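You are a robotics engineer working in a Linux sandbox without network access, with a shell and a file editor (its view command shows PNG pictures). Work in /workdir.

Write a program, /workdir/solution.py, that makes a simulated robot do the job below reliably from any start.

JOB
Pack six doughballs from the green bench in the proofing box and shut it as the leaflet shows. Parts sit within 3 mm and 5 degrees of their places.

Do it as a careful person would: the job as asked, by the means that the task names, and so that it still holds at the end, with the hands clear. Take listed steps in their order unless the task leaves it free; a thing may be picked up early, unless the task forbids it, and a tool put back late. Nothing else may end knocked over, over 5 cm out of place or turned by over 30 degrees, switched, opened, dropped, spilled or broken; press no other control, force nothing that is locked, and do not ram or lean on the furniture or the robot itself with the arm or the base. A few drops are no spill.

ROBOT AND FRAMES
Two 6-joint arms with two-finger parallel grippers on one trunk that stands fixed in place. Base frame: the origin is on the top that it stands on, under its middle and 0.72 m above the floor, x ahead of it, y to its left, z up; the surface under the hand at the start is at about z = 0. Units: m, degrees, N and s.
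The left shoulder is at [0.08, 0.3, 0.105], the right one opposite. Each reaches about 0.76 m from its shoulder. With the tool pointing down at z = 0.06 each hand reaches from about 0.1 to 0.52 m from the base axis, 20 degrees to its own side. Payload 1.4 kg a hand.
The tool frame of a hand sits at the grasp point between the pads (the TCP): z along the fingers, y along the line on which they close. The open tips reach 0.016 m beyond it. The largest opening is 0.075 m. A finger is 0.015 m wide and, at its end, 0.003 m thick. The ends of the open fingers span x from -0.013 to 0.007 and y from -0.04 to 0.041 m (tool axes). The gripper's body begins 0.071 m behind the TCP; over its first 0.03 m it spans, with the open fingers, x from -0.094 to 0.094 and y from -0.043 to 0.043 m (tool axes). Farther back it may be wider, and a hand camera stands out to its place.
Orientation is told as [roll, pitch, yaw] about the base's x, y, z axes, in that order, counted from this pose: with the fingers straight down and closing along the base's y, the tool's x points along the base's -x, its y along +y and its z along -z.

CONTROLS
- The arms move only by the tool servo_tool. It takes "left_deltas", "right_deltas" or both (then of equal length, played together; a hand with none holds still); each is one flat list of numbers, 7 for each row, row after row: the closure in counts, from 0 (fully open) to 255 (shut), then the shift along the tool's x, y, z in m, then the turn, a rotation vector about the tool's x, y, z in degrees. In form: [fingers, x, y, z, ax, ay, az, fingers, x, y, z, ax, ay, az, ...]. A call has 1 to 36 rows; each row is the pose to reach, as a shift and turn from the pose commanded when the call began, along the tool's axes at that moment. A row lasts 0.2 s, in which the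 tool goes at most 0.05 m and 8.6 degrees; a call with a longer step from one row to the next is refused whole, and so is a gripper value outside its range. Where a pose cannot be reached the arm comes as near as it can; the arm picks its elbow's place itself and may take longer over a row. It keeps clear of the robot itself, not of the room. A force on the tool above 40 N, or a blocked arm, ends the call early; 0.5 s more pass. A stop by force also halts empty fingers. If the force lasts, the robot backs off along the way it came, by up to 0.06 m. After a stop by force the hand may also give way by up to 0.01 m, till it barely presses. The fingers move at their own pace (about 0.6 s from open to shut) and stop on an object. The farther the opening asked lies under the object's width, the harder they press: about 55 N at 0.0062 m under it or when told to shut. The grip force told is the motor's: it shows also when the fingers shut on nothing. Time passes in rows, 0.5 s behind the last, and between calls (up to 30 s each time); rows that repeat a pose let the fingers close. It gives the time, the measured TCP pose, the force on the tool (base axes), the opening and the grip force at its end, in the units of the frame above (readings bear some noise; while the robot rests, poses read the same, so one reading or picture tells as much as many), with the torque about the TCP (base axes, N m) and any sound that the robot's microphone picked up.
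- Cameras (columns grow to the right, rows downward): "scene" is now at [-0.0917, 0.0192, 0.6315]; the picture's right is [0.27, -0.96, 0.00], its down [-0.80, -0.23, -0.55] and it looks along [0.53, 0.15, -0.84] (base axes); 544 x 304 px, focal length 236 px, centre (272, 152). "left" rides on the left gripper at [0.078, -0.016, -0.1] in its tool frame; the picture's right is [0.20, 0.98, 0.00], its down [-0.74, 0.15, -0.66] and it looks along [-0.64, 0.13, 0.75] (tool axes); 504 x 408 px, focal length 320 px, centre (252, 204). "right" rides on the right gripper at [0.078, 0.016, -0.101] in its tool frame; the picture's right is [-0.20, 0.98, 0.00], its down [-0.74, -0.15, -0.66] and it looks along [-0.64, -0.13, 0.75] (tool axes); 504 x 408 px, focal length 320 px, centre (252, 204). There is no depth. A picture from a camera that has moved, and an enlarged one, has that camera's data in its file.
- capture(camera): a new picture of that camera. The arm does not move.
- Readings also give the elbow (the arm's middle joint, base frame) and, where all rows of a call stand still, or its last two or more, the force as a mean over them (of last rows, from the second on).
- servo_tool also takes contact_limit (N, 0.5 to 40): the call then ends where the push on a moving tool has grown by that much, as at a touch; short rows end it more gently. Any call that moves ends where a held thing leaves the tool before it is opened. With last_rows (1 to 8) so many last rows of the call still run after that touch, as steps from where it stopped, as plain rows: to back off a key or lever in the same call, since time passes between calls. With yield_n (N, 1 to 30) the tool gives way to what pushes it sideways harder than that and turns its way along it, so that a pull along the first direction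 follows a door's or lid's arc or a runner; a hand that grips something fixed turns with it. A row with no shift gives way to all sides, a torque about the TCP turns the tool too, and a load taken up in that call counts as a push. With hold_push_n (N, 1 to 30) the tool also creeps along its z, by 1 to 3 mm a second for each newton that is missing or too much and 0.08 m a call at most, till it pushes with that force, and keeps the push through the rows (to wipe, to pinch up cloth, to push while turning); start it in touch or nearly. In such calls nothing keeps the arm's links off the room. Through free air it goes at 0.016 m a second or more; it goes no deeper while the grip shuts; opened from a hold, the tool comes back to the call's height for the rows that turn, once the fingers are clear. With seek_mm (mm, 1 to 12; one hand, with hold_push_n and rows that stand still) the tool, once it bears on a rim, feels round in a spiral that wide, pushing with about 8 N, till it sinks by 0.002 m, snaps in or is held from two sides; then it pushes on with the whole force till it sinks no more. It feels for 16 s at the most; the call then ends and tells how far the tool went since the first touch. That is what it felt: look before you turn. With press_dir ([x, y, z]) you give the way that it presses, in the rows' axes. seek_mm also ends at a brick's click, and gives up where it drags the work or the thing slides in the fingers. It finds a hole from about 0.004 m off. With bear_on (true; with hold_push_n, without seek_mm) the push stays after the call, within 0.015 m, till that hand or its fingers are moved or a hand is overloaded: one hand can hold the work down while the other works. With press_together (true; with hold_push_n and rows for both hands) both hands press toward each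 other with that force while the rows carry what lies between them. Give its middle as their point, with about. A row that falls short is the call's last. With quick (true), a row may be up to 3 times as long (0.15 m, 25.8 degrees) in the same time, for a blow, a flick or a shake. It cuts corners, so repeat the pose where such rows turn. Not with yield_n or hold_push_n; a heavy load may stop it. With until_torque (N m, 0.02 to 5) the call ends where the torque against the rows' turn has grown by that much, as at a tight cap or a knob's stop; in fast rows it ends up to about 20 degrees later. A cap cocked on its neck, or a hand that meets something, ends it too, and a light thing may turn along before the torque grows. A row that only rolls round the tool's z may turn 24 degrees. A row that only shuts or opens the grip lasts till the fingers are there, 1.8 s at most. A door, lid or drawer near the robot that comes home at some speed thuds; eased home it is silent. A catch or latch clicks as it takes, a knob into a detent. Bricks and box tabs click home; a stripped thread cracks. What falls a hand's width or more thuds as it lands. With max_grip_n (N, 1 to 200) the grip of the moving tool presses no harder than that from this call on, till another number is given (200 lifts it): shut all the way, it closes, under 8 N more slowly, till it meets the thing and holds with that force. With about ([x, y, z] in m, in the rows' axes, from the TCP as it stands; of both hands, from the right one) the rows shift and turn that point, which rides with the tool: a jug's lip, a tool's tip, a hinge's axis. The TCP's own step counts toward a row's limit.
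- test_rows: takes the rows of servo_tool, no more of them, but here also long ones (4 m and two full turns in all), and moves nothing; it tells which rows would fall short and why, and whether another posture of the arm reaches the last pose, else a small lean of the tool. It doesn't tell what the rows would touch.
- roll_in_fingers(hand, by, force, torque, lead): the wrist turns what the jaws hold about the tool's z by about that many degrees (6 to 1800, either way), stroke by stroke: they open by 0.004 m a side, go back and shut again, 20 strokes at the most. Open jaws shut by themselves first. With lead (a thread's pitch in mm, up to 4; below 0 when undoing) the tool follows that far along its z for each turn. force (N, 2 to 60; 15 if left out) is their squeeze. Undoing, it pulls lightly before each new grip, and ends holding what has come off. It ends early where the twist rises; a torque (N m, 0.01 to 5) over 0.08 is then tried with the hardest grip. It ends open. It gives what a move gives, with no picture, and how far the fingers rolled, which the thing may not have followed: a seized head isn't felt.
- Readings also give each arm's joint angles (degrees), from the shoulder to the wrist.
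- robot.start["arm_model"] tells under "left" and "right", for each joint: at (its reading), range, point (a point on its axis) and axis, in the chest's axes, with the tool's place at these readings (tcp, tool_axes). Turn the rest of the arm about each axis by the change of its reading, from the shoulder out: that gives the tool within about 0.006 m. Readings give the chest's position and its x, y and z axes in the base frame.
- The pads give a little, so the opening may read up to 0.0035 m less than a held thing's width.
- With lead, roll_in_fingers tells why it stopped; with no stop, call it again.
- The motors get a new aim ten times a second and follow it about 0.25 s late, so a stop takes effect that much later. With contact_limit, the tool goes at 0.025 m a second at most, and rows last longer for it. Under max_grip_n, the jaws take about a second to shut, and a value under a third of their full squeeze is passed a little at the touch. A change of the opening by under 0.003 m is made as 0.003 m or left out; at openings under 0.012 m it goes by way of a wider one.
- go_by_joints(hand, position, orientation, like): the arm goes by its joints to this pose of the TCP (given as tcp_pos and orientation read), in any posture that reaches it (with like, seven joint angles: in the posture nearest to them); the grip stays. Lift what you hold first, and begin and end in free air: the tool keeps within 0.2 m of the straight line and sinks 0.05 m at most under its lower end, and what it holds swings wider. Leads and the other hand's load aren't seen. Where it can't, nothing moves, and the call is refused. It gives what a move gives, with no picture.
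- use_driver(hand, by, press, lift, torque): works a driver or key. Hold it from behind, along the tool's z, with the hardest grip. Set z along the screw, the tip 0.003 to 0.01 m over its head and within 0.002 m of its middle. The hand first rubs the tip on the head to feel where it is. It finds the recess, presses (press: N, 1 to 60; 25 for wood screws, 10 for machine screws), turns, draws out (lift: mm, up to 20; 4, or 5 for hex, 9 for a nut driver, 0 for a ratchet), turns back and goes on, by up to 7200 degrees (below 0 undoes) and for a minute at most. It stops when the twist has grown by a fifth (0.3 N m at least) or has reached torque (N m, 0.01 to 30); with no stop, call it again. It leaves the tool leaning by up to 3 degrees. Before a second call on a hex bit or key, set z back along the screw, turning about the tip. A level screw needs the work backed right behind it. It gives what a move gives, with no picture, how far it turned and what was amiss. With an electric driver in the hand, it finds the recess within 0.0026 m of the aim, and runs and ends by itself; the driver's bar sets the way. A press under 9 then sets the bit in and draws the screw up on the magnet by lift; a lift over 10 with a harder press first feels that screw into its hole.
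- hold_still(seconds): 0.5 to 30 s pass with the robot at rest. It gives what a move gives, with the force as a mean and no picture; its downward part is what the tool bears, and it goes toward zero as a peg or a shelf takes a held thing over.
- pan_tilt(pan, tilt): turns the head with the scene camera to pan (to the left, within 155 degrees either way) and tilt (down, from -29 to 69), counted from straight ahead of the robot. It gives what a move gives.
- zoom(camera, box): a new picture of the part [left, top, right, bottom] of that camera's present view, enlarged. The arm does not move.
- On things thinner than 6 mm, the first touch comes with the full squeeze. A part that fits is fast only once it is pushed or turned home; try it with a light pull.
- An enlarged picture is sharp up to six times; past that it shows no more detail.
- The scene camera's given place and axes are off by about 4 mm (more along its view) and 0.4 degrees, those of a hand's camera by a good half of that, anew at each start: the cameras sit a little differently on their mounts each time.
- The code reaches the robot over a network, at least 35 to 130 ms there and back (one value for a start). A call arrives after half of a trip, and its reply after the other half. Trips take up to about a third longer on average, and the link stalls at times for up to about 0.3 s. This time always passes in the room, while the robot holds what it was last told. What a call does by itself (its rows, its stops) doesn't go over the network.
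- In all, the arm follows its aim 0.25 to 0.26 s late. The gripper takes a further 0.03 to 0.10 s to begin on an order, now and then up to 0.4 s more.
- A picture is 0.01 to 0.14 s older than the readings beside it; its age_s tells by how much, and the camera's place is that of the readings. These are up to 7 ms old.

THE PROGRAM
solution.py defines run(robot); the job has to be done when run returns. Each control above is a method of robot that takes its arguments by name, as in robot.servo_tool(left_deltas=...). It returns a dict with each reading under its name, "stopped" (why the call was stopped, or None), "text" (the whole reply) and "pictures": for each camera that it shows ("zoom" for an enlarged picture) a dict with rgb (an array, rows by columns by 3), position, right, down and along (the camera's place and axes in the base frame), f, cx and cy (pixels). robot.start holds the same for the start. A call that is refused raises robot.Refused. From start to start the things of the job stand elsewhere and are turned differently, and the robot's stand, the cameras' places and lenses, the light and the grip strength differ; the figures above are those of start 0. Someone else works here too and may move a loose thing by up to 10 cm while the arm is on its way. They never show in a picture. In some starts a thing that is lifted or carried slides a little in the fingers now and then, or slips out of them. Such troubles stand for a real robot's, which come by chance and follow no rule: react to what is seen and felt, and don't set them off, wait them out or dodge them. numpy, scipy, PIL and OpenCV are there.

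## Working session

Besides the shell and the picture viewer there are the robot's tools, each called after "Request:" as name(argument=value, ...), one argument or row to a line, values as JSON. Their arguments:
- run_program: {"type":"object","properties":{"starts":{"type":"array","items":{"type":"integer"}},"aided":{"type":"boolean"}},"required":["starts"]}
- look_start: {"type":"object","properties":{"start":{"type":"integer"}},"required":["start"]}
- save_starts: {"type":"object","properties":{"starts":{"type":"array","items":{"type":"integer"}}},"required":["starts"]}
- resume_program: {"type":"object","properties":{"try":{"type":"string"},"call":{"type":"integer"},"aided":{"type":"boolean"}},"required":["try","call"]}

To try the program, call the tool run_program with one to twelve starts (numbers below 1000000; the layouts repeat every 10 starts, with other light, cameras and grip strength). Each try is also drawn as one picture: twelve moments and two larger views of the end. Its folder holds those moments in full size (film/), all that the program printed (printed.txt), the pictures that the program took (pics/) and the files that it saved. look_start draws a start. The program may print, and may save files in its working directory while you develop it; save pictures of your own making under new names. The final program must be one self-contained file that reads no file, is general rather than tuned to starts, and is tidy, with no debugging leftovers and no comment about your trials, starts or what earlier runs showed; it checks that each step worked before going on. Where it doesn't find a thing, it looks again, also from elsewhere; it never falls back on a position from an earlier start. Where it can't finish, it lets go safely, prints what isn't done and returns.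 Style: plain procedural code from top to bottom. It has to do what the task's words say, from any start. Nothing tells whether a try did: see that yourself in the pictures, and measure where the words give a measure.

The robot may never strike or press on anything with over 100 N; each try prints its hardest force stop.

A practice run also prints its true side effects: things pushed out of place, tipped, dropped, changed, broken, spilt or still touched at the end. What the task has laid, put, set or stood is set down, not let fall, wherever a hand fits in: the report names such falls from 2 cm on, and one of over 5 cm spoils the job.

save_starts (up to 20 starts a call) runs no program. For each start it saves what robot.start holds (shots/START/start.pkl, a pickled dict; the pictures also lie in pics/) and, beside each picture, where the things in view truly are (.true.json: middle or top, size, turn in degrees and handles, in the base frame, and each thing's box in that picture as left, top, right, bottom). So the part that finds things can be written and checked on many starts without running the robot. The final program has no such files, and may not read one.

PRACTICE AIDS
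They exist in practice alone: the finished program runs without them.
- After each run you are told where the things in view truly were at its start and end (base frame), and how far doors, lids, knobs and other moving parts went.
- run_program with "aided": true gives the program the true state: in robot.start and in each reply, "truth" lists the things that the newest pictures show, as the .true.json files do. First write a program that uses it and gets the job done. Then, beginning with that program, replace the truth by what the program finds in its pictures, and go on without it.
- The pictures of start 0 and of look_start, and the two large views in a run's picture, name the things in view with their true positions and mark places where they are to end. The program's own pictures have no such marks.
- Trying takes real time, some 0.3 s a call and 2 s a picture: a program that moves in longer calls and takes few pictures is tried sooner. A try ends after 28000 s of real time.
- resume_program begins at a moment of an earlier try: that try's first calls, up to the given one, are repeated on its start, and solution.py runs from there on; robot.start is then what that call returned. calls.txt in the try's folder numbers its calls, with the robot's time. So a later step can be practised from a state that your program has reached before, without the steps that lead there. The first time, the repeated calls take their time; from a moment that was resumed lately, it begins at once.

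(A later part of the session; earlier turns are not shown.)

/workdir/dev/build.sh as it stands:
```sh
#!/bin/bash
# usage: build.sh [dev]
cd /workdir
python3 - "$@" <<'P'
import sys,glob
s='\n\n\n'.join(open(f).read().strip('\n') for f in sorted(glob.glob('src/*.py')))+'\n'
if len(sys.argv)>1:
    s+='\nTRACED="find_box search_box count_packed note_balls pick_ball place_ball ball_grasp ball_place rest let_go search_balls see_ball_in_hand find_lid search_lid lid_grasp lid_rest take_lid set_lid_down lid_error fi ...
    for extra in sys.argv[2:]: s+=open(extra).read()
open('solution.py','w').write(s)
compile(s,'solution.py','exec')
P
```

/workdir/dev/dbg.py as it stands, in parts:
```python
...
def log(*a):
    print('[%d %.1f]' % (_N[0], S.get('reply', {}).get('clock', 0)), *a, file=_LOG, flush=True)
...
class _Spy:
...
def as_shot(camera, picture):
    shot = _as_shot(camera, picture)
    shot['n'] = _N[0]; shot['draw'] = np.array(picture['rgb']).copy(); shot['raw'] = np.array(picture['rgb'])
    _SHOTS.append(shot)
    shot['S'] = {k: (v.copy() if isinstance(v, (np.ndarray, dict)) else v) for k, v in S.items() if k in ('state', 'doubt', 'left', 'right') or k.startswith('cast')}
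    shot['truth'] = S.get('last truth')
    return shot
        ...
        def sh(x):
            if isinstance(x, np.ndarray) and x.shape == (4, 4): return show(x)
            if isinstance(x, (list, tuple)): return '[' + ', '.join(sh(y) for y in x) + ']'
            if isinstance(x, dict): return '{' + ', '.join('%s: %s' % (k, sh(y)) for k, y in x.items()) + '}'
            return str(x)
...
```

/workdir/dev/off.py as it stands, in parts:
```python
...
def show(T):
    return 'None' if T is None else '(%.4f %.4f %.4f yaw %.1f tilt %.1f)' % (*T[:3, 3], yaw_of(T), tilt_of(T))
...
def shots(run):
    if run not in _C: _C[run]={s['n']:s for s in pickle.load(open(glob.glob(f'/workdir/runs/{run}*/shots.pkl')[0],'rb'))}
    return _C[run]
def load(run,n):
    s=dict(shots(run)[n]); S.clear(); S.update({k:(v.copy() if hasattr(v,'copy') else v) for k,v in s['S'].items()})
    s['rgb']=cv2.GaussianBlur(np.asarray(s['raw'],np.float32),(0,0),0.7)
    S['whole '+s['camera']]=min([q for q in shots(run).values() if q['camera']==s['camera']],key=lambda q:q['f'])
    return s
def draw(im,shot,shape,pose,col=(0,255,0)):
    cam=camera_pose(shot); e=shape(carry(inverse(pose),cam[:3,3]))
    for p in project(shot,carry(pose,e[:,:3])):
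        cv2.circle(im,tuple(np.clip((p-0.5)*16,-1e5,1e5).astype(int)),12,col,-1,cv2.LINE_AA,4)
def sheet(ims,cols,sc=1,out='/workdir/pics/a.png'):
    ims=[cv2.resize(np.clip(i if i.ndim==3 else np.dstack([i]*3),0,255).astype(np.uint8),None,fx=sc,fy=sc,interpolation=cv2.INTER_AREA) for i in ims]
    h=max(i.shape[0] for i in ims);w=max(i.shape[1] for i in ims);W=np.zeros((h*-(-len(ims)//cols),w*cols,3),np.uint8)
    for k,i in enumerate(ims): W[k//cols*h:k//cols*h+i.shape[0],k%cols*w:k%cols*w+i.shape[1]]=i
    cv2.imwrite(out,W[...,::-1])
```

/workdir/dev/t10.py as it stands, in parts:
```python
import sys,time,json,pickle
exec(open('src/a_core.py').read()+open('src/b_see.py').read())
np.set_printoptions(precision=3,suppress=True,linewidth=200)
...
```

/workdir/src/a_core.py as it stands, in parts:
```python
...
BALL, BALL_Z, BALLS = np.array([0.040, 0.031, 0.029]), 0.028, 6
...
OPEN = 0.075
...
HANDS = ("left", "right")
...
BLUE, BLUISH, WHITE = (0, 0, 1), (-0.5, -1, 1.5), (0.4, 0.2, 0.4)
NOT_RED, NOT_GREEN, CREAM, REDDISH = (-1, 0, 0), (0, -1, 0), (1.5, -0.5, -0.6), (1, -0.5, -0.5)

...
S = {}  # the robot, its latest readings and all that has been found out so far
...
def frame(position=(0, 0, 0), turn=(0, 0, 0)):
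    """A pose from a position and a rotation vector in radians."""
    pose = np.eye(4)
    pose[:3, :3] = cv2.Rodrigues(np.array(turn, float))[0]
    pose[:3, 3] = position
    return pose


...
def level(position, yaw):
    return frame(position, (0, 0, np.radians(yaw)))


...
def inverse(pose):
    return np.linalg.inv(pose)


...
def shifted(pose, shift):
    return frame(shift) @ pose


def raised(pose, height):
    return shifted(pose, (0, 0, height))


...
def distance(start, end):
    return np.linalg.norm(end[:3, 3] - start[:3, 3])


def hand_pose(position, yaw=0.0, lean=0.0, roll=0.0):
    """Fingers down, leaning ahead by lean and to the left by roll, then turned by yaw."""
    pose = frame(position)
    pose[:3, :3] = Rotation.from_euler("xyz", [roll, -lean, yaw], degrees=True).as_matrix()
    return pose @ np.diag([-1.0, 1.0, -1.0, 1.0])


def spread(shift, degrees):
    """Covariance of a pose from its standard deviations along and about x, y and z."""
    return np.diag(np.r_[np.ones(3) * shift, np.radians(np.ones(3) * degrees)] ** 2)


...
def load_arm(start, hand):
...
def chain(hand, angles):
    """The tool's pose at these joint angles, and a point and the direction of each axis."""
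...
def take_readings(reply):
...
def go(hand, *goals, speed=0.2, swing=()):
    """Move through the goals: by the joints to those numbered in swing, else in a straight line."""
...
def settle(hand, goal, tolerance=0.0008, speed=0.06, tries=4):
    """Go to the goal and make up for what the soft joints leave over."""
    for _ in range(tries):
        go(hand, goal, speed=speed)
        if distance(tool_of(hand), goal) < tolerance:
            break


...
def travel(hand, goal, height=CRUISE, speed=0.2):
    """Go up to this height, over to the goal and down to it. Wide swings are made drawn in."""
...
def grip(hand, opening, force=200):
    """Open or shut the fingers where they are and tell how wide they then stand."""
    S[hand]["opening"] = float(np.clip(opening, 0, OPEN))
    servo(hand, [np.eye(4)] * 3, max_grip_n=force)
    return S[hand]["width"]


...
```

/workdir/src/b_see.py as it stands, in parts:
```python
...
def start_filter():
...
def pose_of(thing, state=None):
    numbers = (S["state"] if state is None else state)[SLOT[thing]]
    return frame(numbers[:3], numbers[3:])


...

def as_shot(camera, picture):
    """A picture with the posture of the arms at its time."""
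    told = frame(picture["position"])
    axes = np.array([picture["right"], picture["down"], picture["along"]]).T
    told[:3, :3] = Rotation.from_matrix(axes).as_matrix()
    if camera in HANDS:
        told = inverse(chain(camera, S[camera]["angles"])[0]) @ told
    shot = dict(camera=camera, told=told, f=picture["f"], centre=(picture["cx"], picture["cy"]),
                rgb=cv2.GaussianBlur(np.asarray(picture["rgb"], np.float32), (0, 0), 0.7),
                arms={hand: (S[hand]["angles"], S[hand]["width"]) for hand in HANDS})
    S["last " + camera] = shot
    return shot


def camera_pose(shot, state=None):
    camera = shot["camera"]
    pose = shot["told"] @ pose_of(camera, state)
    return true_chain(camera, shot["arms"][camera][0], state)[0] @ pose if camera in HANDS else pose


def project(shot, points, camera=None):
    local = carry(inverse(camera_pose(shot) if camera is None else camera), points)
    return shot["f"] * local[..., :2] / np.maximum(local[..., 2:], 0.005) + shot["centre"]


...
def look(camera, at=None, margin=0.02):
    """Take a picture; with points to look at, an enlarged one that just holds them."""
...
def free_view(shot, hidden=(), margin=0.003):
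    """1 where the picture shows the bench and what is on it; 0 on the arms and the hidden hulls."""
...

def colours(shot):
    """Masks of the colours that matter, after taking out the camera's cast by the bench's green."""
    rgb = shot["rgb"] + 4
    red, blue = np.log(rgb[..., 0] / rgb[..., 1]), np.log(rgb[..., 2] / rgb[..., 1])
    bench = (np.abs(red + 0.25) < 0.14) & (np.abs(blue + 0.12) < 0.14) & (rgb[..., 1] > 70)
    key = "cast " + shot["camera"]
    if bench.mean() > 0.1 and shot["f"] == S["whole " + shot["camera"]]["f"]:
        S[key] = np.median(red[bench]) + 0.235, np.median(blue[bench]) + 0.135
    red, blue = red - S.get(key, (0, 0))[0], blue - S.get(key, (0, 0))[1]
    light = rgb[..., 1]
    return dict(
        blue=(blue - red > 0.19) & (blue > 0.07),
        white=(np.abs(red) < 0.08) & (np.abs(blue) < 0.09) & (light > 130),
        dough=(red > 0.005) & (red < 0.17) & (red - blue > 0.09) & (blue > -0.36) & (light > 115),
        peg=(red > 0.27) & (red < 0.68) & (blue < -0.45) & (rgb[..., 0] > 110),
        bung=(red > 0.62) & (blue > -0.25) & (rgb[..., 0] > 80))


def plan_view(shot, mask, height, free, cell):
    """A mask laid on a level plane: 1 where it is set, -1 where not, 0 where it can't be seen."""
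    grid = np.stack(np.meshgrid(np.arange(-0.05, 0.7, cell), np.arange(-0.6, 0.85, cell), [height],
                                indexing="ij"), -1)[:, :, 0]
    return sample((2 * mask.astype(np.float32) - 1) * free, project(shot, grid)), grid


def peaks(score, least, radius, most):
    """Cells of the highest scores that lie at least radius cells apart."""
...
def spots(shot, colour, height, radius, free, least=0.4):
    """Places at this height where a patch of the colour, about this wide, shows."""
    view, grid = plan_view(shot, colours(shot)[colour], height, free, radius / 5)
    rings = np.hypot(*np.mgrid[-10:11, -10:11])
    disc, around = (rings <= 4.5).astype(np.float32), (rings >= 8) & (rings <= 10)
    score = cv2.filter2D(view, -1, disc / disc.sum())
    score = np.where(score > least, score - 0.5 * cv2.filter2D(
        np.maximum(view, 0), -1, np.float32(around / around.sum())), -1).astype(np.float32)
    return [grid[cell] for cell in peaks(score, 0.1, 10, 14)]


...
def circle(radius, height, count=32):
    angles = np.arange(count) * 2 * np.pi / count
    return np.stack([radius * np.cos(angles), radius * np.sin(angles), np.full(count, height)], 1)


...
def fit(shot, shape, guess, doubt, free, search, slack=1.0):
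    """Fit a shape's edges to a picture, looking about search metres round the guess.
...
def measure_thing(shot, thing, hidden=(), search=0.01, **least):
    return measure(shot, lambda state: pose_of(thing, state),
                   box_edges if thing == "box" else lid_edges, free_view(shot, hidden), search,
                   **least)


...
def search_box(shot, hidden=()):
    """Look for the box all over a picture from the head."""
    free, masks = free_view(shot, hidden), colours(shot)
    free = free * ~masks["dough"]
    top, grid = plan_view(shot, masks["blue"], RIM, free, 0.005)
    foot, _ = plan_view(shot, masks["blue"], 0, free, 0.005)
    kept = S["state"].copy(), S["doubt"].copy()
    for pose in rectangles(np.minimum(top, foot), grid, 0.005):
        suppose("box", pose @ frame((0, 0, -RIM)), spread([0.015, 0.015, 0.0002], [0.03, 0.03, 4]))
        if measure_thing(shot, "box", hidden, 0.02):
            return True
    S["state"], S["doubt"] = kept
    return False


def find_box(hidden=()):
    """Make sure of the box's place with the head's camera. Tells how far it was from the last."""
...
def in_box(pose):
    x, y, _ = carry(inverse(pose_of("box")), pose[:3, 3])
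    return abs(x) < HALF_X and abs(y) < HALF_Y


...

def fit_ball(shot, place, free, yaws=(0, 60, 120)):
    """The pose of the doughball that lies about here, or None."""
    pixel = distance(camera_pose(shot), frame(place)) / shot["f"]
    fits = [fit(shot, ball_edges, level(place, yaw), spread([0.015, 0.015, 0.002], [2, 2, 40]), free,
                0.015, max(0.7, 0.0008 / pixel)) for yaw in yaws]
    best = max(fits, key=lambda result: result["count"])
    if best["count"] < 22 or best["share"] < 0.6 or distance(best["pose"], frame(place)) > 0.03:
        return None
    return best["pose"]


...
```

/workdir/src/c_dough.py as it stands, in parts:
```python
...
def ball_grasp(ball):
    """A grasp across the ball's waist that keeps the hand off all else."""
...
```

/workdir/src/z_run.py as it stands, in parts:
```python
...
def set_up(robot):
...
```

View /workdir/pics/a.png

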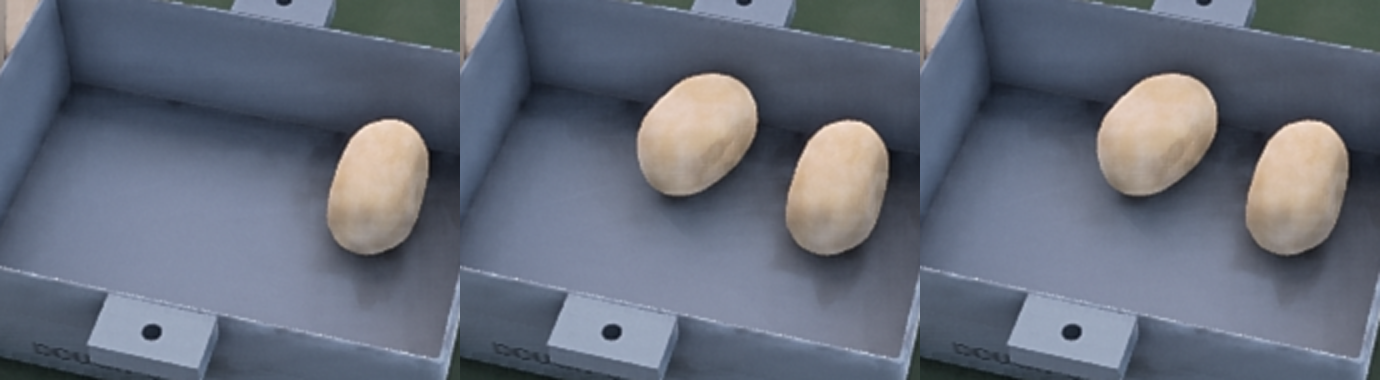

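```bash
cd /workdir && python3 - <<'E'
p='src/b_see.py'; s=open(p).read()
s=s.replace('''    key = "cast " + shot["camera"]
    if bench.mean() > 0.1 and shot["f"] == S["whole " + shot["camera"]]["f"]:
        S[key] = np.median(red[bench]) + 0.235, np.median(blue[bench]) + 0.135
''','''    key = "cast " + shot["camera"]
    if key not in S and bench.mean() > 0.03:
        S[key] = np.percentile(red[bench], 25) + 0.26, np.median(blue[bench]) + 0.125
''')
open(p,'w').write(s)
E
cat > dev/t13.py <<'E'
exec(open('dev/off.py').read())
def chroma(s,c):
    rgb=s['rgb']+4; r,b=np.log(rgb[...,0]/rgb[...,1]),np.log(rgb[...,2]/rgb[...,1]); return r-c[0],b-c[1],rgb[...,1]
for k in range(20):
    st=pickle.load(open(f'shots/{k}/start.pkl','rb'));S.clear()
    for h in HANDS: load_arm(st,h)
    start_filter();take_readings(st); s=as_shot('scene',st['pictures']['scene']); colours(s); c=S['cast scene']
    r,b,g=chroma(s,c); out=[]
    for P in ((.209,.512,.035),(.209,.624,.035),(.307,.624,.035),(.258,.568,0),(.15,.57,0)):
        u,v=project(s,P).astype(int); sl=(slice(v-2,v+3),slice(u-2,u+3)); out.append('%.3f %.3f %3d |'%(r[sl].mean(),b[sl].mean(),g[sl].mean()))
    if k<12: print(k,np.round(c,3),*out)
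s=load('008',2); S.pop('cast left',0); colours(s); c=S['cast left']; print(c)
for n,pts in ((10,[(235,100),(400,130),(100,60),(310,60),(90,20)]),(46,[(240,110),(430,90),(110,60),(330,40),(130,20)])):
    r,b,g=chroma(load('008',n),c)
    print(*['%.3f±%.3f %.3f±%.3f %3d |'%(r[sl].mean(),r[sl].std(),b[sl].mean(),b[sl].std(),g[sl].mean()) for sl in [(slice(v-20,v+20),slice(u-20,u+20)) for u,v in pts]])
E
python3 dev/t13.py
```

```text
0 [ 0.068 -0.019] 0.041 -0.099 195 | 0.037 -0.088 200 | 0.046 -0.123 188 | 0.031 -0.087 164 | -0.009 -0.064 172 |
1 [-0.029  0.018] 0.043 -0.076 220 | 0.047 -0.083 221 | 0.047 -0.076 221 | 0.052 -0.093 213 | -0.049 -0.069 193 |
2 [0.012 0.024] 0.044 -0.105 189 | 0.055 -0.114 185 | 0.067 -0.139 174 | 0.033 -0.088 152 | -0.006 -0.066 160 |
3 [0.007 0.029] 0.057 -0.113 203 | 0.050 -0.104 209 | 0.055 -0.114 205 | 0.016 -0.094 138 | -0.034 -0.065 164 |
4 [-0.064  0.093] 0.061 -0.099 214 | 0.053 -0.106 221 | 0.057 -0.105 217 | 0.051 -0.112 173 | -0.039 -0.071 175 |
5 [-0.021 -0.017] 0.039 -0.088 205 | 0.041 -0.075 213 | 0.044 -0.091 203 | 0.006 -0.087 132 | -0.043 -0.075 141 |
6 [-0.038  0.06 ] 0.042 -0.076 226 | 0.041 -0.087 220 | 0.040 -0.077 227 | 0.032 -0.095 188 | -0.055 -0.076 186 |
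7 [-0.03   0.083] 0.066 -0.116 204 | 0.069 -0.112 207 | 0.066 -0.119 201 | 0.015 -0.090 141 | -0.030 -0.072 156 |
8 [0.042 0.033] 0.033 -0.083 196 | 0.031 -0.088 198 | 0.044 -0.101 180 | 0.053 -0.122 185 | -0.059 -0.074 160 |
9 [-0.047  0.057] 0.055 -0.095 216 | 0.054 -0.105 212 | 0.054 -0.104 209 | 0.012 -0.100 147 | -0.045 -0.075 160 |
10 [ 0.018 -0.062] 0.065 -0.111 184 | 0.063 -0.119 190 | 0.051 -0.097 197 | 0.063 -0.123 163 | -0.046 -0.072 148 |
11 [-0.044  0.052] 0.061 -0.100 197 | 0.061 -0.107 197 | 0.067 -0.112 193 | 0.026 -0.101 138 | -0.049 -0.073 155 |
(np.float32(-0.005898118), np.float32(0.025235884))
0.023±0.004 -0.078±0.009 201 | 0.019±0.011 -0.081±0.028 202 | -0.039±0.018 -0.087±0.006 145 | -0.066±0.028 -0.056±0.016 110 | -0.075±0.031 -0.099±0.011 125 |
0.024±0.006 -0.098±0.020 217 | 0.011±0.005 -0.069±0.012 225 | -0.040±0.020 -0.068±0.011 200 | -0.031±0.017 -0.061±0.006 154 | -0.021±0.011 -0.051±0.009 217 |
```

```bash
cd /workdir && python3 - <<'E'
p='src/b_see.py'; s=open(p).read()
old=s[s.index('def colours('):s.index('def plan_view(')]
new='''def colours(shot):
    """Masks of the colours that matter. Dough is told from flour by degrees."""
    red, blue, light = hues(shot["rgb"])
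    return dict(
        blue=(blue - red > 0.19) & (blue > 0.07),
        white=(np.abs(red) < 0.08) & (np.abs(blue) < 0.09) & (light > 130),
        dough=np.clip((red + 0.04) / 0.06, 0, 1) * (red < 0.2) * (light > 100)
        * (blue < -0.035) * (blue > -0.36),
        peg=(red > 0.27) & (red < 0.68) & (blue < -0.45) & (light > 70),
        bung=(red > 0.62) & (blue > -0.25) & (shot["rgb"][..., 0] > 80))


'''
s=s.replace(old,new)
old=s[s.index('def as_shot('):s.index('def camera_pose(')]
new='''def hues(rgb):
    """Red and blue against green, as logarithms, and the green itself."""
    rgb = rgb + 4
    return np.log(rgb[..., 0] / rgb[..., 1]), np.log(rgb[..., 2] / rgb[..., 1]), rgb[..., 1]


def balanced(camera, rgb):
    """The picture without the camera's colour cast, which is told from the bench's green."""
    if "gains " + camera not in S:
        red, blue, light = hues(rgb)
        bench = (np.abs(red + 0.25) < 0.14) & (np.abs(blue + 0.12) < 0.14) & (light > 70)
        if bench.mean() < 0.02:
            return rgb
        cast = np.percentile(red[bench], 25) + 0.26, 0, np.median(blue[bench]) + 0.125
        S["gains " + camera] = np.exp(-np.float32(cast))
    return rgb * S["gains " + camera]


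def as_shot(camera, picture):
    """A picture with the posture of the arms at its time."""
    told = frame(picture["position"])
    axes = np.array([picture["right"], picture["down"], picture["along"]]).T
    told[:3, :3] = Rotation.from_matrix(axes).as_matrix()
    if camera in HANDS:
        told = inverse(chain(camera, S[camera]["angles"])[0]) @ told
    rgb = cv2.GaussianBlur(np.asarray(picture["rgb"], np.float32), (0, 0), 0.7)
    shot = dict(camera=camera, told=told, f=picture["f"], centre=(picture["cx"], picture["cy"]),
                rgb=balanced(camera, rgb),
                arms={hand: (S[hand]["angles"], S[hand]["width"]) for hand in HANDS})
    S["last " + camera] = shot
    return shot


'''
s=s.replace(old,new)
s=s.replace('''score - 0.5 * cv2.filter2D(
        np.maximum(view, 0), -1, np.float32(around / around.sum())), -1).astype(np.float32)''','''score - 0.5 * cv2.filter2D(
        view, -1, np.float32(around / around.sum())), -1).astype(np.float32)''')
s=s.replace('peaks(score, 0.1, 10, 14)','peaks(score, 0.5, 9, 14)')
s=s.replace('free = free * ~masks["dough"]','free = free * (masks["dough"] < 0.5)')
old=s[s.index('def fit_ball('):]
new='''def fit_ball(shot, place, free):
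    """The pose of the doughball that lies about here, or None."""
    slack = max(0.8, 0.0013 * shot["f"] / distance(camera_pose(shot), frame(place)))
    fits = [fit(shot, ball_edges, level(place, yaw), spread([0.015, 0.015, 0.003], [2, 2, 40]), free,
                0.012, slack) for yaw in (0, 45, 90, 135)]
    best = max(fits, key=lambda result: result["count"])
    if best["count"] < 22 or best["share"] < 0.6 or distance(best["pose"], frame(place)) > 0.03:
        return None
    return best["pose"]


def find_balls(shot):
    """The doughballs that a picture shows on the bench."""
    free, balls = free_view(shot), []
    for place in spots(shot, "dough", BALL_Z + 0.004, 0.03, free, 0.2):
        ball = None if in_box(frame(place)) else fit_ball(shot, (*place[:2], BALL_Z), free)
        if ball is not None and all(distance(ball, other) > 0.04 for other in balls):
            balls.append(ball)
    return balls
'''
s=s.replace(old,new)
open(p,'w').write(s)
p='src/a_core.py'; s=open(p).read()
s=s.replace('(1.5, -0.5, -0.6)','(3.2, -3, 0)')
open(p,'w').write(s)
p='dev/dbg.py'; s=open(p).read(); s=s.replace("k.startswith('cast')","k.startswith('gains')"); open(p,'w').write(s)
p='dev/off.py'; s=open(p).read()
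s=s.replace("s['rgb']=cv2.GaussianBlur(np.asarray(s['raw'],np.float32),(0,0),0.7)","""bl=lambda q:cv2.GaussianBlur(np.asarray(q['raw'],np.float32),(0,0),0.7)
    if 'gains '+s['camera'] not in S: balanced(s['camera'],bl([q for q in shots(run).values() if q['camera']==s['camera']][0]))
    s['rgb']=balanced(s['camera'],bl(s))""")
open(p,'w').write(s)
E
cat > dev/t14.py <<'E'
exec(open('dev/off.py').read())
G=np.array([[x,y] for x in (.209,.307) for y in (.398,.511,.624)])
for mix in ((3.2,-3,0),(2.3,-2,0),(4,-4,0),(3.2,-2.5,-0.5)):
  CREAM=mix; ims=[]; tot=0; sh=[]
  _f=fit
  for n in [k for k,v in shots('008').items() if v['camera']=='left'][1:]:
    s=load('008',n); balls=find_balls(s); im=s['raw'].copy(); tot+=len(balls)
    for b in balls:
        draw(im,s,ball_edges,b); sh.append(fit(s,ball_edges,b,spread(.002,3),free_view(s),.003,2)['share'])
    for p in spots(s,'dough',.032,.03,free_view(s),.2): cv2.circle(im,tuple(project(s,p).astype(int)),4,(255,0,0),-1)
    ims.append(im)
  print(mix,tot,len(ims),np.mean(sh))
  if mix==(3.2,-3,0): sheet(ims[:24:2],4,0.7)
E
python3 dev/t14.py
```

```text
(3.2, -3, 0) 70 24 0.814968748183034
(2.3, -2, 0) 69 24 0.7935314515212656
(4, -4, 0) 69 24 0.8033225337595257
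(3.2, -2.5, -0.5) 70 24 0.8283609274879985
```

View /workdir/pics/a.png

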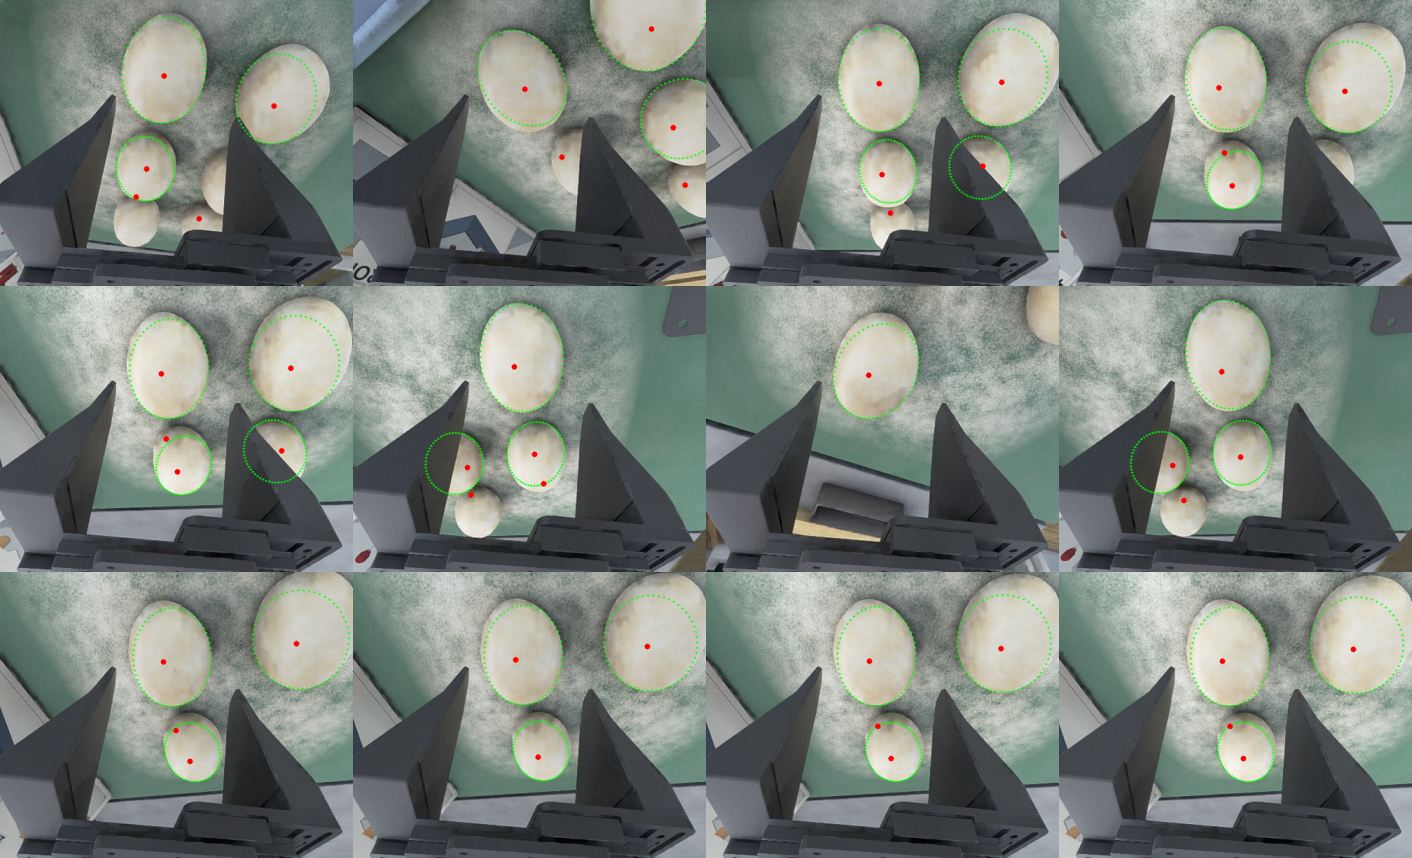

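```bash
cd /workdir && sed -i 's/(3.2, -3, 0)/(3.2, -2.5, -0.5)/' src/a_core.py && sed -i 's/spread(\[0.015, 0.015, 0.003\], \[2, 2, 40\])/spread([0.015, 0.015, 0.006], [2, 2, 40])/' src/b_see.py && python3 - <<'E'
p='dev/build.sh'; s=open(p).read()
s=s.replace("    for extra in sys.argv[2:]: s+=open(extra).read()\n","")
s=s.replace("if len(sys.argv)>1:\n","if len(sys.argv)>1:\n    for extra in sys.argv[2:]: s+=open(extra).read()\n")
open(p,'w').write(s)
E
cat > dev/x1.py <<'E'

def truth_ball(p):
    look('scene'); T=[t for t in S['last truth'] if t['name']=='doughball']
    look('left'); T+=[t for t in S['last truth'] if t['name']=='doughball']
    t=min(T,key=lambda t:np.linalg.norm(np.array(t['centre'][:2])-p[:2]))
    return t
def run(robot):
    set_up(robot)
    b=pose_of('box')
    for pos,yaw,lean in (((0.33,0.16,0.15),0,10),((0.40,0.1,0.15),-10,20),((0.36,0.25,0.15),20,10)):
        travel('left',hand_pose(pos,yaw,lean)); measure_thing(look('left'),'box'); find_box()
    for (x,y),(op,F) in zip([(x,y) for x in (.307,.209) for y in (.398,.511,.624)],((.057,4.5),(.054,4.5),(.051,4.5),(0,2),(0,3),(.048,6))):
        ball=level((x,y,BALL_Z),90)
        for i in range(2):
            travel('left',raised(ball_grasp(ball),0.062),0.09)
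            ball=min(find_balls(look('left')),key=lambda b:distance(b,ball))
        t=truth_ball(ball[:3,3]); print('---',op,F,show(ball),t['centre'],t['top_z'],file=open('x.txt','a'))
        g=ball_grasp(ball); settle('left',raised(g,.05),.0015); settle('left',g,.002)
        W=[(grip('left',op,F),S['reply']['left_gripper_force'])]
        go('left',raised(g,.018),speed=.1); W.append((S['left']['width'],S['reply']['left_gripper_force']))
        for i in range(3):
            go('left',shifted(g,(0.02,0,.018)),shifted(g,(-0.02,0,.018)),raised(g,.018),speed=.15); 
            W.append((S['left']['width'],S['reply']['left_gripper_force'],truth_ball(ball[:3,3])['centre'][2],S['reply']['clock']))
        settle('left',raised(g,.002),.002); grip('left',OPEN,F); go('left',raised(g,.062)); look('left')
        print(W,truth_ball(ball[:3,3]),file=open('x.txt','a'))
E
dev/build.sh dev dev/x1.py
```

```text
(no output)
```

Request:
run_program(
  starts=[1],
  aided=true,
)

```text
start 1: the program ran to its end; ended at 120 s after 158 calls; force stops 0; side effects: fresh is still touched; picture: runs/009_start1/film.png
truly, at the start (base frame, m): proofing box top [0.4, 0.17, 0.004], turned -90.0 degrees; doughball middle [0.307, 0.51, 0.027]; doughball middle [0.209, 0.512, 0.028]; doughball middle [0.307, 0.624, 0.028]; doughball middle [0.307, 0.398, 0.028]; doughball middle [0.209, 0.624, 0.028]; proofing box middle [0.4, 0.17, 0.045], turned -90.0 degrees; proofing box lid middle [0.405, -0.155, 0.019], turned -88.0 degrees; vent bung middle [0.161, 0.056, 0.029], turned 178.0 degrees; locking peg middle [0.165, 0.186, 0.027], turned 178.0 degrees; locking peg middle [0.163, 0.121, 0.027], turned 178.0 degrees; proofing leaflet middle [0.564, 0.54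, 0.133], turned -90.0 degrees; red towel middle [0.299, -0.548, 0.022], its own corners [[0.256, -0.653, 0.026], [0.387, -0.613, 0.003], [0.309, -0.586, 0.06], [0.2, -0.44, 0.003]], 19% lying open; peg block middle [0.163, 0.121, 0.013], turned 178.0 degrees; filler stopper middle [0.475, -0.535, -0.158], turned 180.0 degrees; basil pot middle [0.575, -0.54, -0.122], turned -90.0 degrees
truly, at the end (base frame, m): doughball middle [0.21, 0.398, 0.028]; proofing box top [0.4, 0.17, 0.004], turned -90.0 degrees; doughball middle [0.307, 0.51, 0.025]; doughball middle [0.209, 0.515, 0.029]; doughball middle [0.307, 0.624, 0.029]; doughball middle [0.308, 0.4, 0.029]; doughball middle [0.211, 0.627, 0.041]; proofing box middle [0.4, 0.17, 0.045], turned -90.0 degrees; proofing box lid middle [0.405, -0.155, 0.019], turned -88.0 degrees; vent bung middle [0.161, 0.056, 0.029], turned 178.0 degrees; locking peg middle [0.165, 0.186, 0.027], turned 178.0 degrees; locking peg middle [0.163, 0.121, 0.027], turned 178.0 degrees; fire grate middle [0.243, 0.852, 0.018], turned 0.0 degrees; red towel middle [0.299, -0.548, 0.022], its own corners [[0.256, -0.653, 0.026], [0.387, -0.613, 0.003], [0.309, -0.586, 0.06], [0.2, -0.44, 0.003]], 19% lying open; fire brick middle [0.267, 0.937, 0.011], turned -90.0 degrees; proofing leaflet middle [0.564, 0.54, 0.133], turned -90.0 degrees
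in run
    _run(_Spy(robot))
    ~~~~^^^^^^^^^^^^^
  File "solution.py", line 1067, in run
    go('left',raised(g,.018),speed=.1); W.append((S['left']['width'],S['reply']['left_gripper_force']))
    ~~^^^^^^^^^^^^^^^^^^^^^^^^^^^^^^^^
  File "solution.py", line 269, in go
    follow(hand, path, speed)
    ~~~~~~^^^^^^^^^^^^^^^^^^^
  File "solution.py", line 236, in follow
    raise Trouble("the %s hand was stopped: %s" % (hand, reply["stopped"]))
<run_path>.Trouble: the left hand was stopped: stopped in row 2 (left hand): the held thing left the tool; the commanded pose is now the measured one
```

```bash
cd /workdir && R=$(ls -d runs/* | tail -1); cat $R/x.txt; grep "fit " $R/log.txt | cut -c1-200 | head -12
```

```text
--- 0.057 4.5 (0.3111 0.3962 0.0359 yaw 86.9 tilt 0.9) [0.307, 0.398, 0.028] 0.058
[(0.0557, 1.5), (0.0554, 1.4), (0.0554, 1.2, 0.047, 22.5), (0.0554, 1.5, 0.044, 24.1), (0.0554, 0.7, 0.043, 25.7)] {'name': 'doughball', 'centre': [0.308, 0.4, 0.029], 'corners': [[0.285, 0.37, 0.028], [0.327, 0.37, 0.031], [0.33, 0.43, 0.029], [0.288, 0.433, 0.028]], 'top_z': 0.059}
--- 0.054 4.5 (0.3122 0.5100 0.0358 yaw 91.4 tilt 0.7) [0.307, 0.51, 0.027] 0.056
[(0.0518, 3.6), (0.0525, 1.9), (0.0525, 1.9, 0.045, 42.9), (0.0525, 1.5, 0.029, 44.5), (0.0525, 1.3, 0.029, 46.1)] {'name': 'doughball', 'centre': [0.307, 0.51, 0.025], 'corners': [[0.287, 0.479, 0.01], [0.328, 0.48, 0.026], [0.328, 0.544, 0.024], [0.285, 0.543, 0.028]], 'top_z': 0.054}
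--- 0.051 4.5 (0.3118 0.6240 0.0394 yaw 94.7 tilt 1.1) [0.307, 0.624, 0.028] 0.058
[(0.0509, 3.8), (0.0506, 2.2), (0.0506, 2.2, 0.048, 62.6), (0.0506, 2.4, 0.044, 64.1), (0.0506, 1.9, 0.045, 65.7)] {'name': 'doughball', 'centre': [0.307, 0.624, 0.029], 'corners': [[0.289, 0.594, 0.032], [0.33, 0.593, 0.028], [0.327, 0.658, 0.027], [0.285, 0.653, 0.031]], 'top_z': 0.058}
--- 0 2 (0.2148 0.3958 0.0353 yaw 89.8 tilt 0.7) [0.209, 0.399, 0.028] 0.057
[(0.0554, 1.9), (0.0554, 1.5), (0.0518, 2.3, 0.046, 83.0), (0.0515, 2.2, 0.044, 84.6), (0.0515, 1.9, 0.044, 86.2)] {'name': 'doughball', 'centre': [0.21, 0.398, 0.028], 'corners': [[0.189, 0.368, 0.029], [0.23, 0.365, 0.028], [0.233, 0.427, 0.03], [0.191, 0.428, 0.03]], 'top_z': 0.058}
--- 0 3 (0.2140 0.5092 0.0380 yaw 91.4 tilt 0.8) [0.209, 0.512, 0.028] 0.058
[(0.049, 5.8), (0.0486, 2.8), (0.0486, 2.9, 0.048, 101.1), (0.0483, 1.8, 0.045, 102.7), (0.0483, 2.3, 0.045, 104.2)] {'name': 'doughball', 'centre': [0.209, 0.515, 0.029], 'corners': [[0.188, 0.482, 0.03], [0.23, 0.482, 0.03], [0.23, 0.544, 0.032], [0.189, 0.544, 0.031]], 'top_z': 0.06}
--- 0.048 6 (0.2131 0.6220 0.0388 yaw 92.8 tilt 1.0) [0.209, 0.624, 0.028] 0.057
[2 1.1]    fit left f320 <lambda> (0.3989 0.2970 0.1196 yaw -179.7 tilt 179.4) n 100 share 0.98 step [-0.8 -0.5  1.4  0.  -0.1 -0. ] sd [0.1 0.1 0.2 0.1 0.2 0.2]
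[3 1.1]    fit right f320 <lambda> (0.3960 -0.2981 0.1327 yaw 179.7 tilt 179.8) n 101 share 0.99 step [-1.  -0.5  1.1 -0.1 -0.1 -0. ] sd [0.1 0.1 0.2 0.1 0.2 0.2]
[4 1.1]    fit scene f252 box_edges (0.4071 0.1695 0.0015 yaw -0.1 tilt 0.1) n 659 share 0.88 step [-2.9 -0.5  1.5 -0.1 -0.1 -0.1] sd [0.8 0.4 0.9 0.2 0.1 0.1]
[5 1.1]    fit scene f656 box_edges (0.4083 0.1713 -0.0018 yaw 0.0 tilt 0.1) n 770 share 0.98 step [ 1.4  0.7 -1.8 -0.   0.1  0.1] sd [0.3 0.1 0.3 0.1 0.1 0. ]
[5 1.1]    fit left f320 box_edges (0.4120 0.1672 0.0013 yaw 1.3 tilt 1.3) n 103 share 0.80 step [ 3.2 -4.3  1.3 -1.3 -0.4  1.3] sd [3.9 1.  3.  0.5 1.6 0.4]
[7 3.8]    fit left f320 box_edges (0.4038 0.1612 0.0037 yaw -0.8 tilt 2.1) n 305 share 0.95 step [-4.7 -9.4  3.7 -1.6 -1.4 -0.8] sd [0.1 0.1 0.1 0.1 0.1 0.1]
[8 3.8]    fit scene f660 box_edges (0.4060 0.1713 -0.0002 yaw 0.1 tilt 0.1) n 576 share 0.93 step [ 0.2 -0.1 -0.2 -0.   0.1 -0. ] sd [0.2 0.1 0.3 0.1 0.1 0. ]
[10 5.5]    fit left f320 box_edges (0.4066 0.1710 0.0006 yaw -0.0 tilt 0.2) n 159 share 0.86 step [ 0.4 -0.3  0.6  0.1 -0.1 -0.1] sd [0.5 0.2 0.3 0.1 0.1 0.1]
[11 5.5]    fit scene f660 box_edges (0.4062 0.1711 -0.0001 yaw 0.1 tilt 0.0) n 559 share 0.96 step [ 0.1  0.1 -0.1 -0.   0.   0. ] sd [0.2 0.1 0.3 0.1 0.1 0. ]
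[13 7.7]    fit left f320 box_edges (0.4039 0.1707 -0.0002 yaw -0.2 tilt 0.1) n 190 share 0.88 step [-2.3 -0.5 -0.2  0.   0.1 -0.2] sd [0.2 0.2 0.2 0.1 0.1 0.1]
[14 7.7]    fit scene f660 box_edges (0.4056 0.1713 -0.0002 yaw 0.1 tilt 0.1) n 680 share 0.94 step [ 0.   0.2 -0.2  0.   0.1  0. ] sd [0.2 0.1 0.2 0.1 0.  0. ]
```

```bash
cd /workdir && R=runs/009_start1; grep servo $R/log.txt | tail -4 | cut -c1-250; grep servo $R/log.txt | awk -F'[][ ]' '$2>=48 && $2<=66' | cut -c1-130; python3 - <<'E'
exec(open('/workdir/dev/off.py').read())
L=[(k,v['arms']['left'][1]) for k,v in shots('009').items() if v['camera']=='left']; print(L)
E
```

```text
[155 112.8]   servo_tool left 6  [0.2028, 0.6354, 0.0327] [-3.0, -1.8, 93.3] F [0.1, 0.2, 0.7] w 0.0749 0.0  
[156 114.6]   servo_tool left 1  [0.2046, 0.6348, 0.0299] [-2.7, -1.3, 93.1] F [-1.2, -0.9, 1.4] w 0.0749 0.1  
[157 115.4]   servo_tool left 3 {'max_grip_n': 6} [0.2049, 0.6346, 0.0299] [-2.7, -1.2, 93.2] F [-0.7, -2.0, 1.0] w 0.0496 4.3  {'left_mean force': [-0.87, -1.16, 0.22], 'right_mean force': [-0.07, -0.02, -0.11]}
[158 118.0]   servo_tool left 2  [0.2048, 0.6377, 0.0438] [-2.8, -1.3, 93.4] F [-0.9, -1.6, -1.9] w 0.0477 1.6 stopped in row 2 (left hand): the held thing left the tool; the commanded pose is now the measured one {'stopped in row 2 (left hand)': 'th
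[48 32.8]   servo_tool left 2  [0.3064, 0.5178, 0.0822] [-3.0, -0.2, 91.8] F [-0.7, 0.7, 0.9] w 0.0749 0.0  
[49 34.4]   servo_tool left 1  [0.3065, 0.519, 0.0814] [-2.9, -0.1, 91.8] F [-1.4, -0.6, -0.1] w 0.0749 0.0  
[50 35.2]   servo_tool left 6  [0.3072, 0.5214, 0.0326] [-3.4, -0.4, 91.9] F [-0.3, -0.1, 0.8] w 0.0749 0.1  
[51 37.0]   servo_tool left 1  [0.3068, 0.5198, 0.0307] [-3.3, -0.3, 91.7] F [0.4, -0.5, 0.7] w 0.0749 0.1  
[52 37.8]   servo_tool left 3 {'max_grip_n': 4.5} [0.307, 0.5195, 0.0304] [-3.2, -0.2, 91.7] F [0.8, -0.5, 0.8] w 0.0518 3.6 stopp
[53 40.0]   servo_tool left 2  [0.3067, 0.52, 0.0477] [-3.2, -0.2, 91.8] F [0.9, 0.0, -1.9] w 0.0525 1.9  
[54 41.5]   servo_tool left 4  [0.3069, 0.52, 0.0501] [-3.2, -0.5, 91.4] F [-1.8, -1.6, -3.2] w 0.0525 1.9  
[57 42.9]   servo_tool left 4  [0.3049, 0.5183, 0.0497] [-3.0, -0.2, 91.8] F [-3.1, -2.2, -1.8] w 0.0525 1.5  
[60 44.5]   servo_tool left 4  [0.3066, 0.5185, 0.0491] [-3.1, -0.4, 91.5] F [-3.6, -2.4, -1.3] w 0.0525 1.3  
[63 46.1]   servo_tool left 2  [0.3065, 0.5181, 0.0374] [-3.0, 0.0, 91.5] F [-1.0, 0.5, 8.5] w 0.0528 2.1  
[64 47.2]   servo_tool left 1  [0.306, 0.519, 0.0339] [-2.9, 0.2, 91.7] F [-1.2, -0.6, 9.4] w 0.0528 3.0  
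[65 48.0]   servo_tool left 3 {'max_grip_n': 4.5} [0.3085, 0.5219, 0.0314] [-3.7, -0.5, 91.9] F [-0.7, -0.7, 0.4] w 0.0749 0.0  {'
[66 49.4]   servo_tool left 2  [0.3074, 0.5201, 0.091] [-3.1, -0.1, 91.9] F [0.0, -0.9, -1.7] w 0.0749 0.0  
[(2, 0.0749), (7, 0.0749), (10, 0.0749), (13, 0.0749), (16, 0.0749), (18, 0.0749), (20, 0.0749), (28, 0.0554), (31, 0.0554), (34, 0.0554), (39, 0.0749), (41, 0.0749), (43, 0.0749), (45, 0.0749), (47, 0.0749), (56, 0.0525), (59, 0.0525), (62, 0.0525), (67, 0.0749), (69, 0.0749), (71, 0.0749), (73, 0.0749), (75, 0.0749), (83, 0.0506), (86, 0.0506), (89, 0.0506), (93, 0.0746), (95, 0.0746), (97, 0.0746), (99, 0.0746), (101, 0.0746), (109, 0.0518), (112, 0.0515), (115, 0.0515), (119, 0.0746), (121, 0.0746), (123, 0.0746), (125, 0.0746), (127, 0.0746), (134, 0.0486), (137, 0.0483), (140, 0.0483), (144, 0.0749), (146, 0.0749), (148, 0.0749), (150, 0.0749), (152, 0.0749)]
```

```bash
cd /workdir && grep -n "stopped" runs/009_start1/log.txt | cut -c1-60,100-330; python3 - <<'E'
exec(open('/workdir/dev/off.py').read())
sheet([shots('009')[n]['raw'] for n in (20,34,39,56,62,67,89,93,115,119,140,144)],4,0.65)
E
```

```text
58:[52 37.8]   servo_tool left 3 {'max_grip_n': 4.5} [0.307,0.8, -0.5, 0.8] w 0.0518 3.6 stopped in row 3 (left hand): the held thing left the tool; the commanded pose is now the measured one {'left_mean force': [-0.87, -0.38, 0.62], 'right_mean force': [-0.09, 0.0, 0.02], 'stopped in row 3
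78:[79 57.2]   servo_tool left 3 {'max_grip_n': 4.5} [0.3056[-1.3, -2.6, -0.6] w 0.0509 3.8 stopped in row 3 (left hand): the held thing left the tool; the commanded pose is now the measured one {'left_mean force': [-0.82, -0.97, 0.53], 'right_mean force': [0.14, 0.12, 0.09], 'stopped in ro
136:[158 118.0]   servo_tool left 2  [0.2048, 0.6377, 0.04389] w 0.0477 1.6 stopped in row 2 (left hand): the held thing left the tool; the commanded pose is now the measured one {'stopped in row 2 (left hand)': 'the held thing left the tool; the commanded pose is now the measured one'}
148:    raise Trouble("the %s hand was stopped: %s" % (hand,
149:<run_path>.Trouble: the left hand was stopped: stopped it the tool; the commanded pose is now the measured one
```

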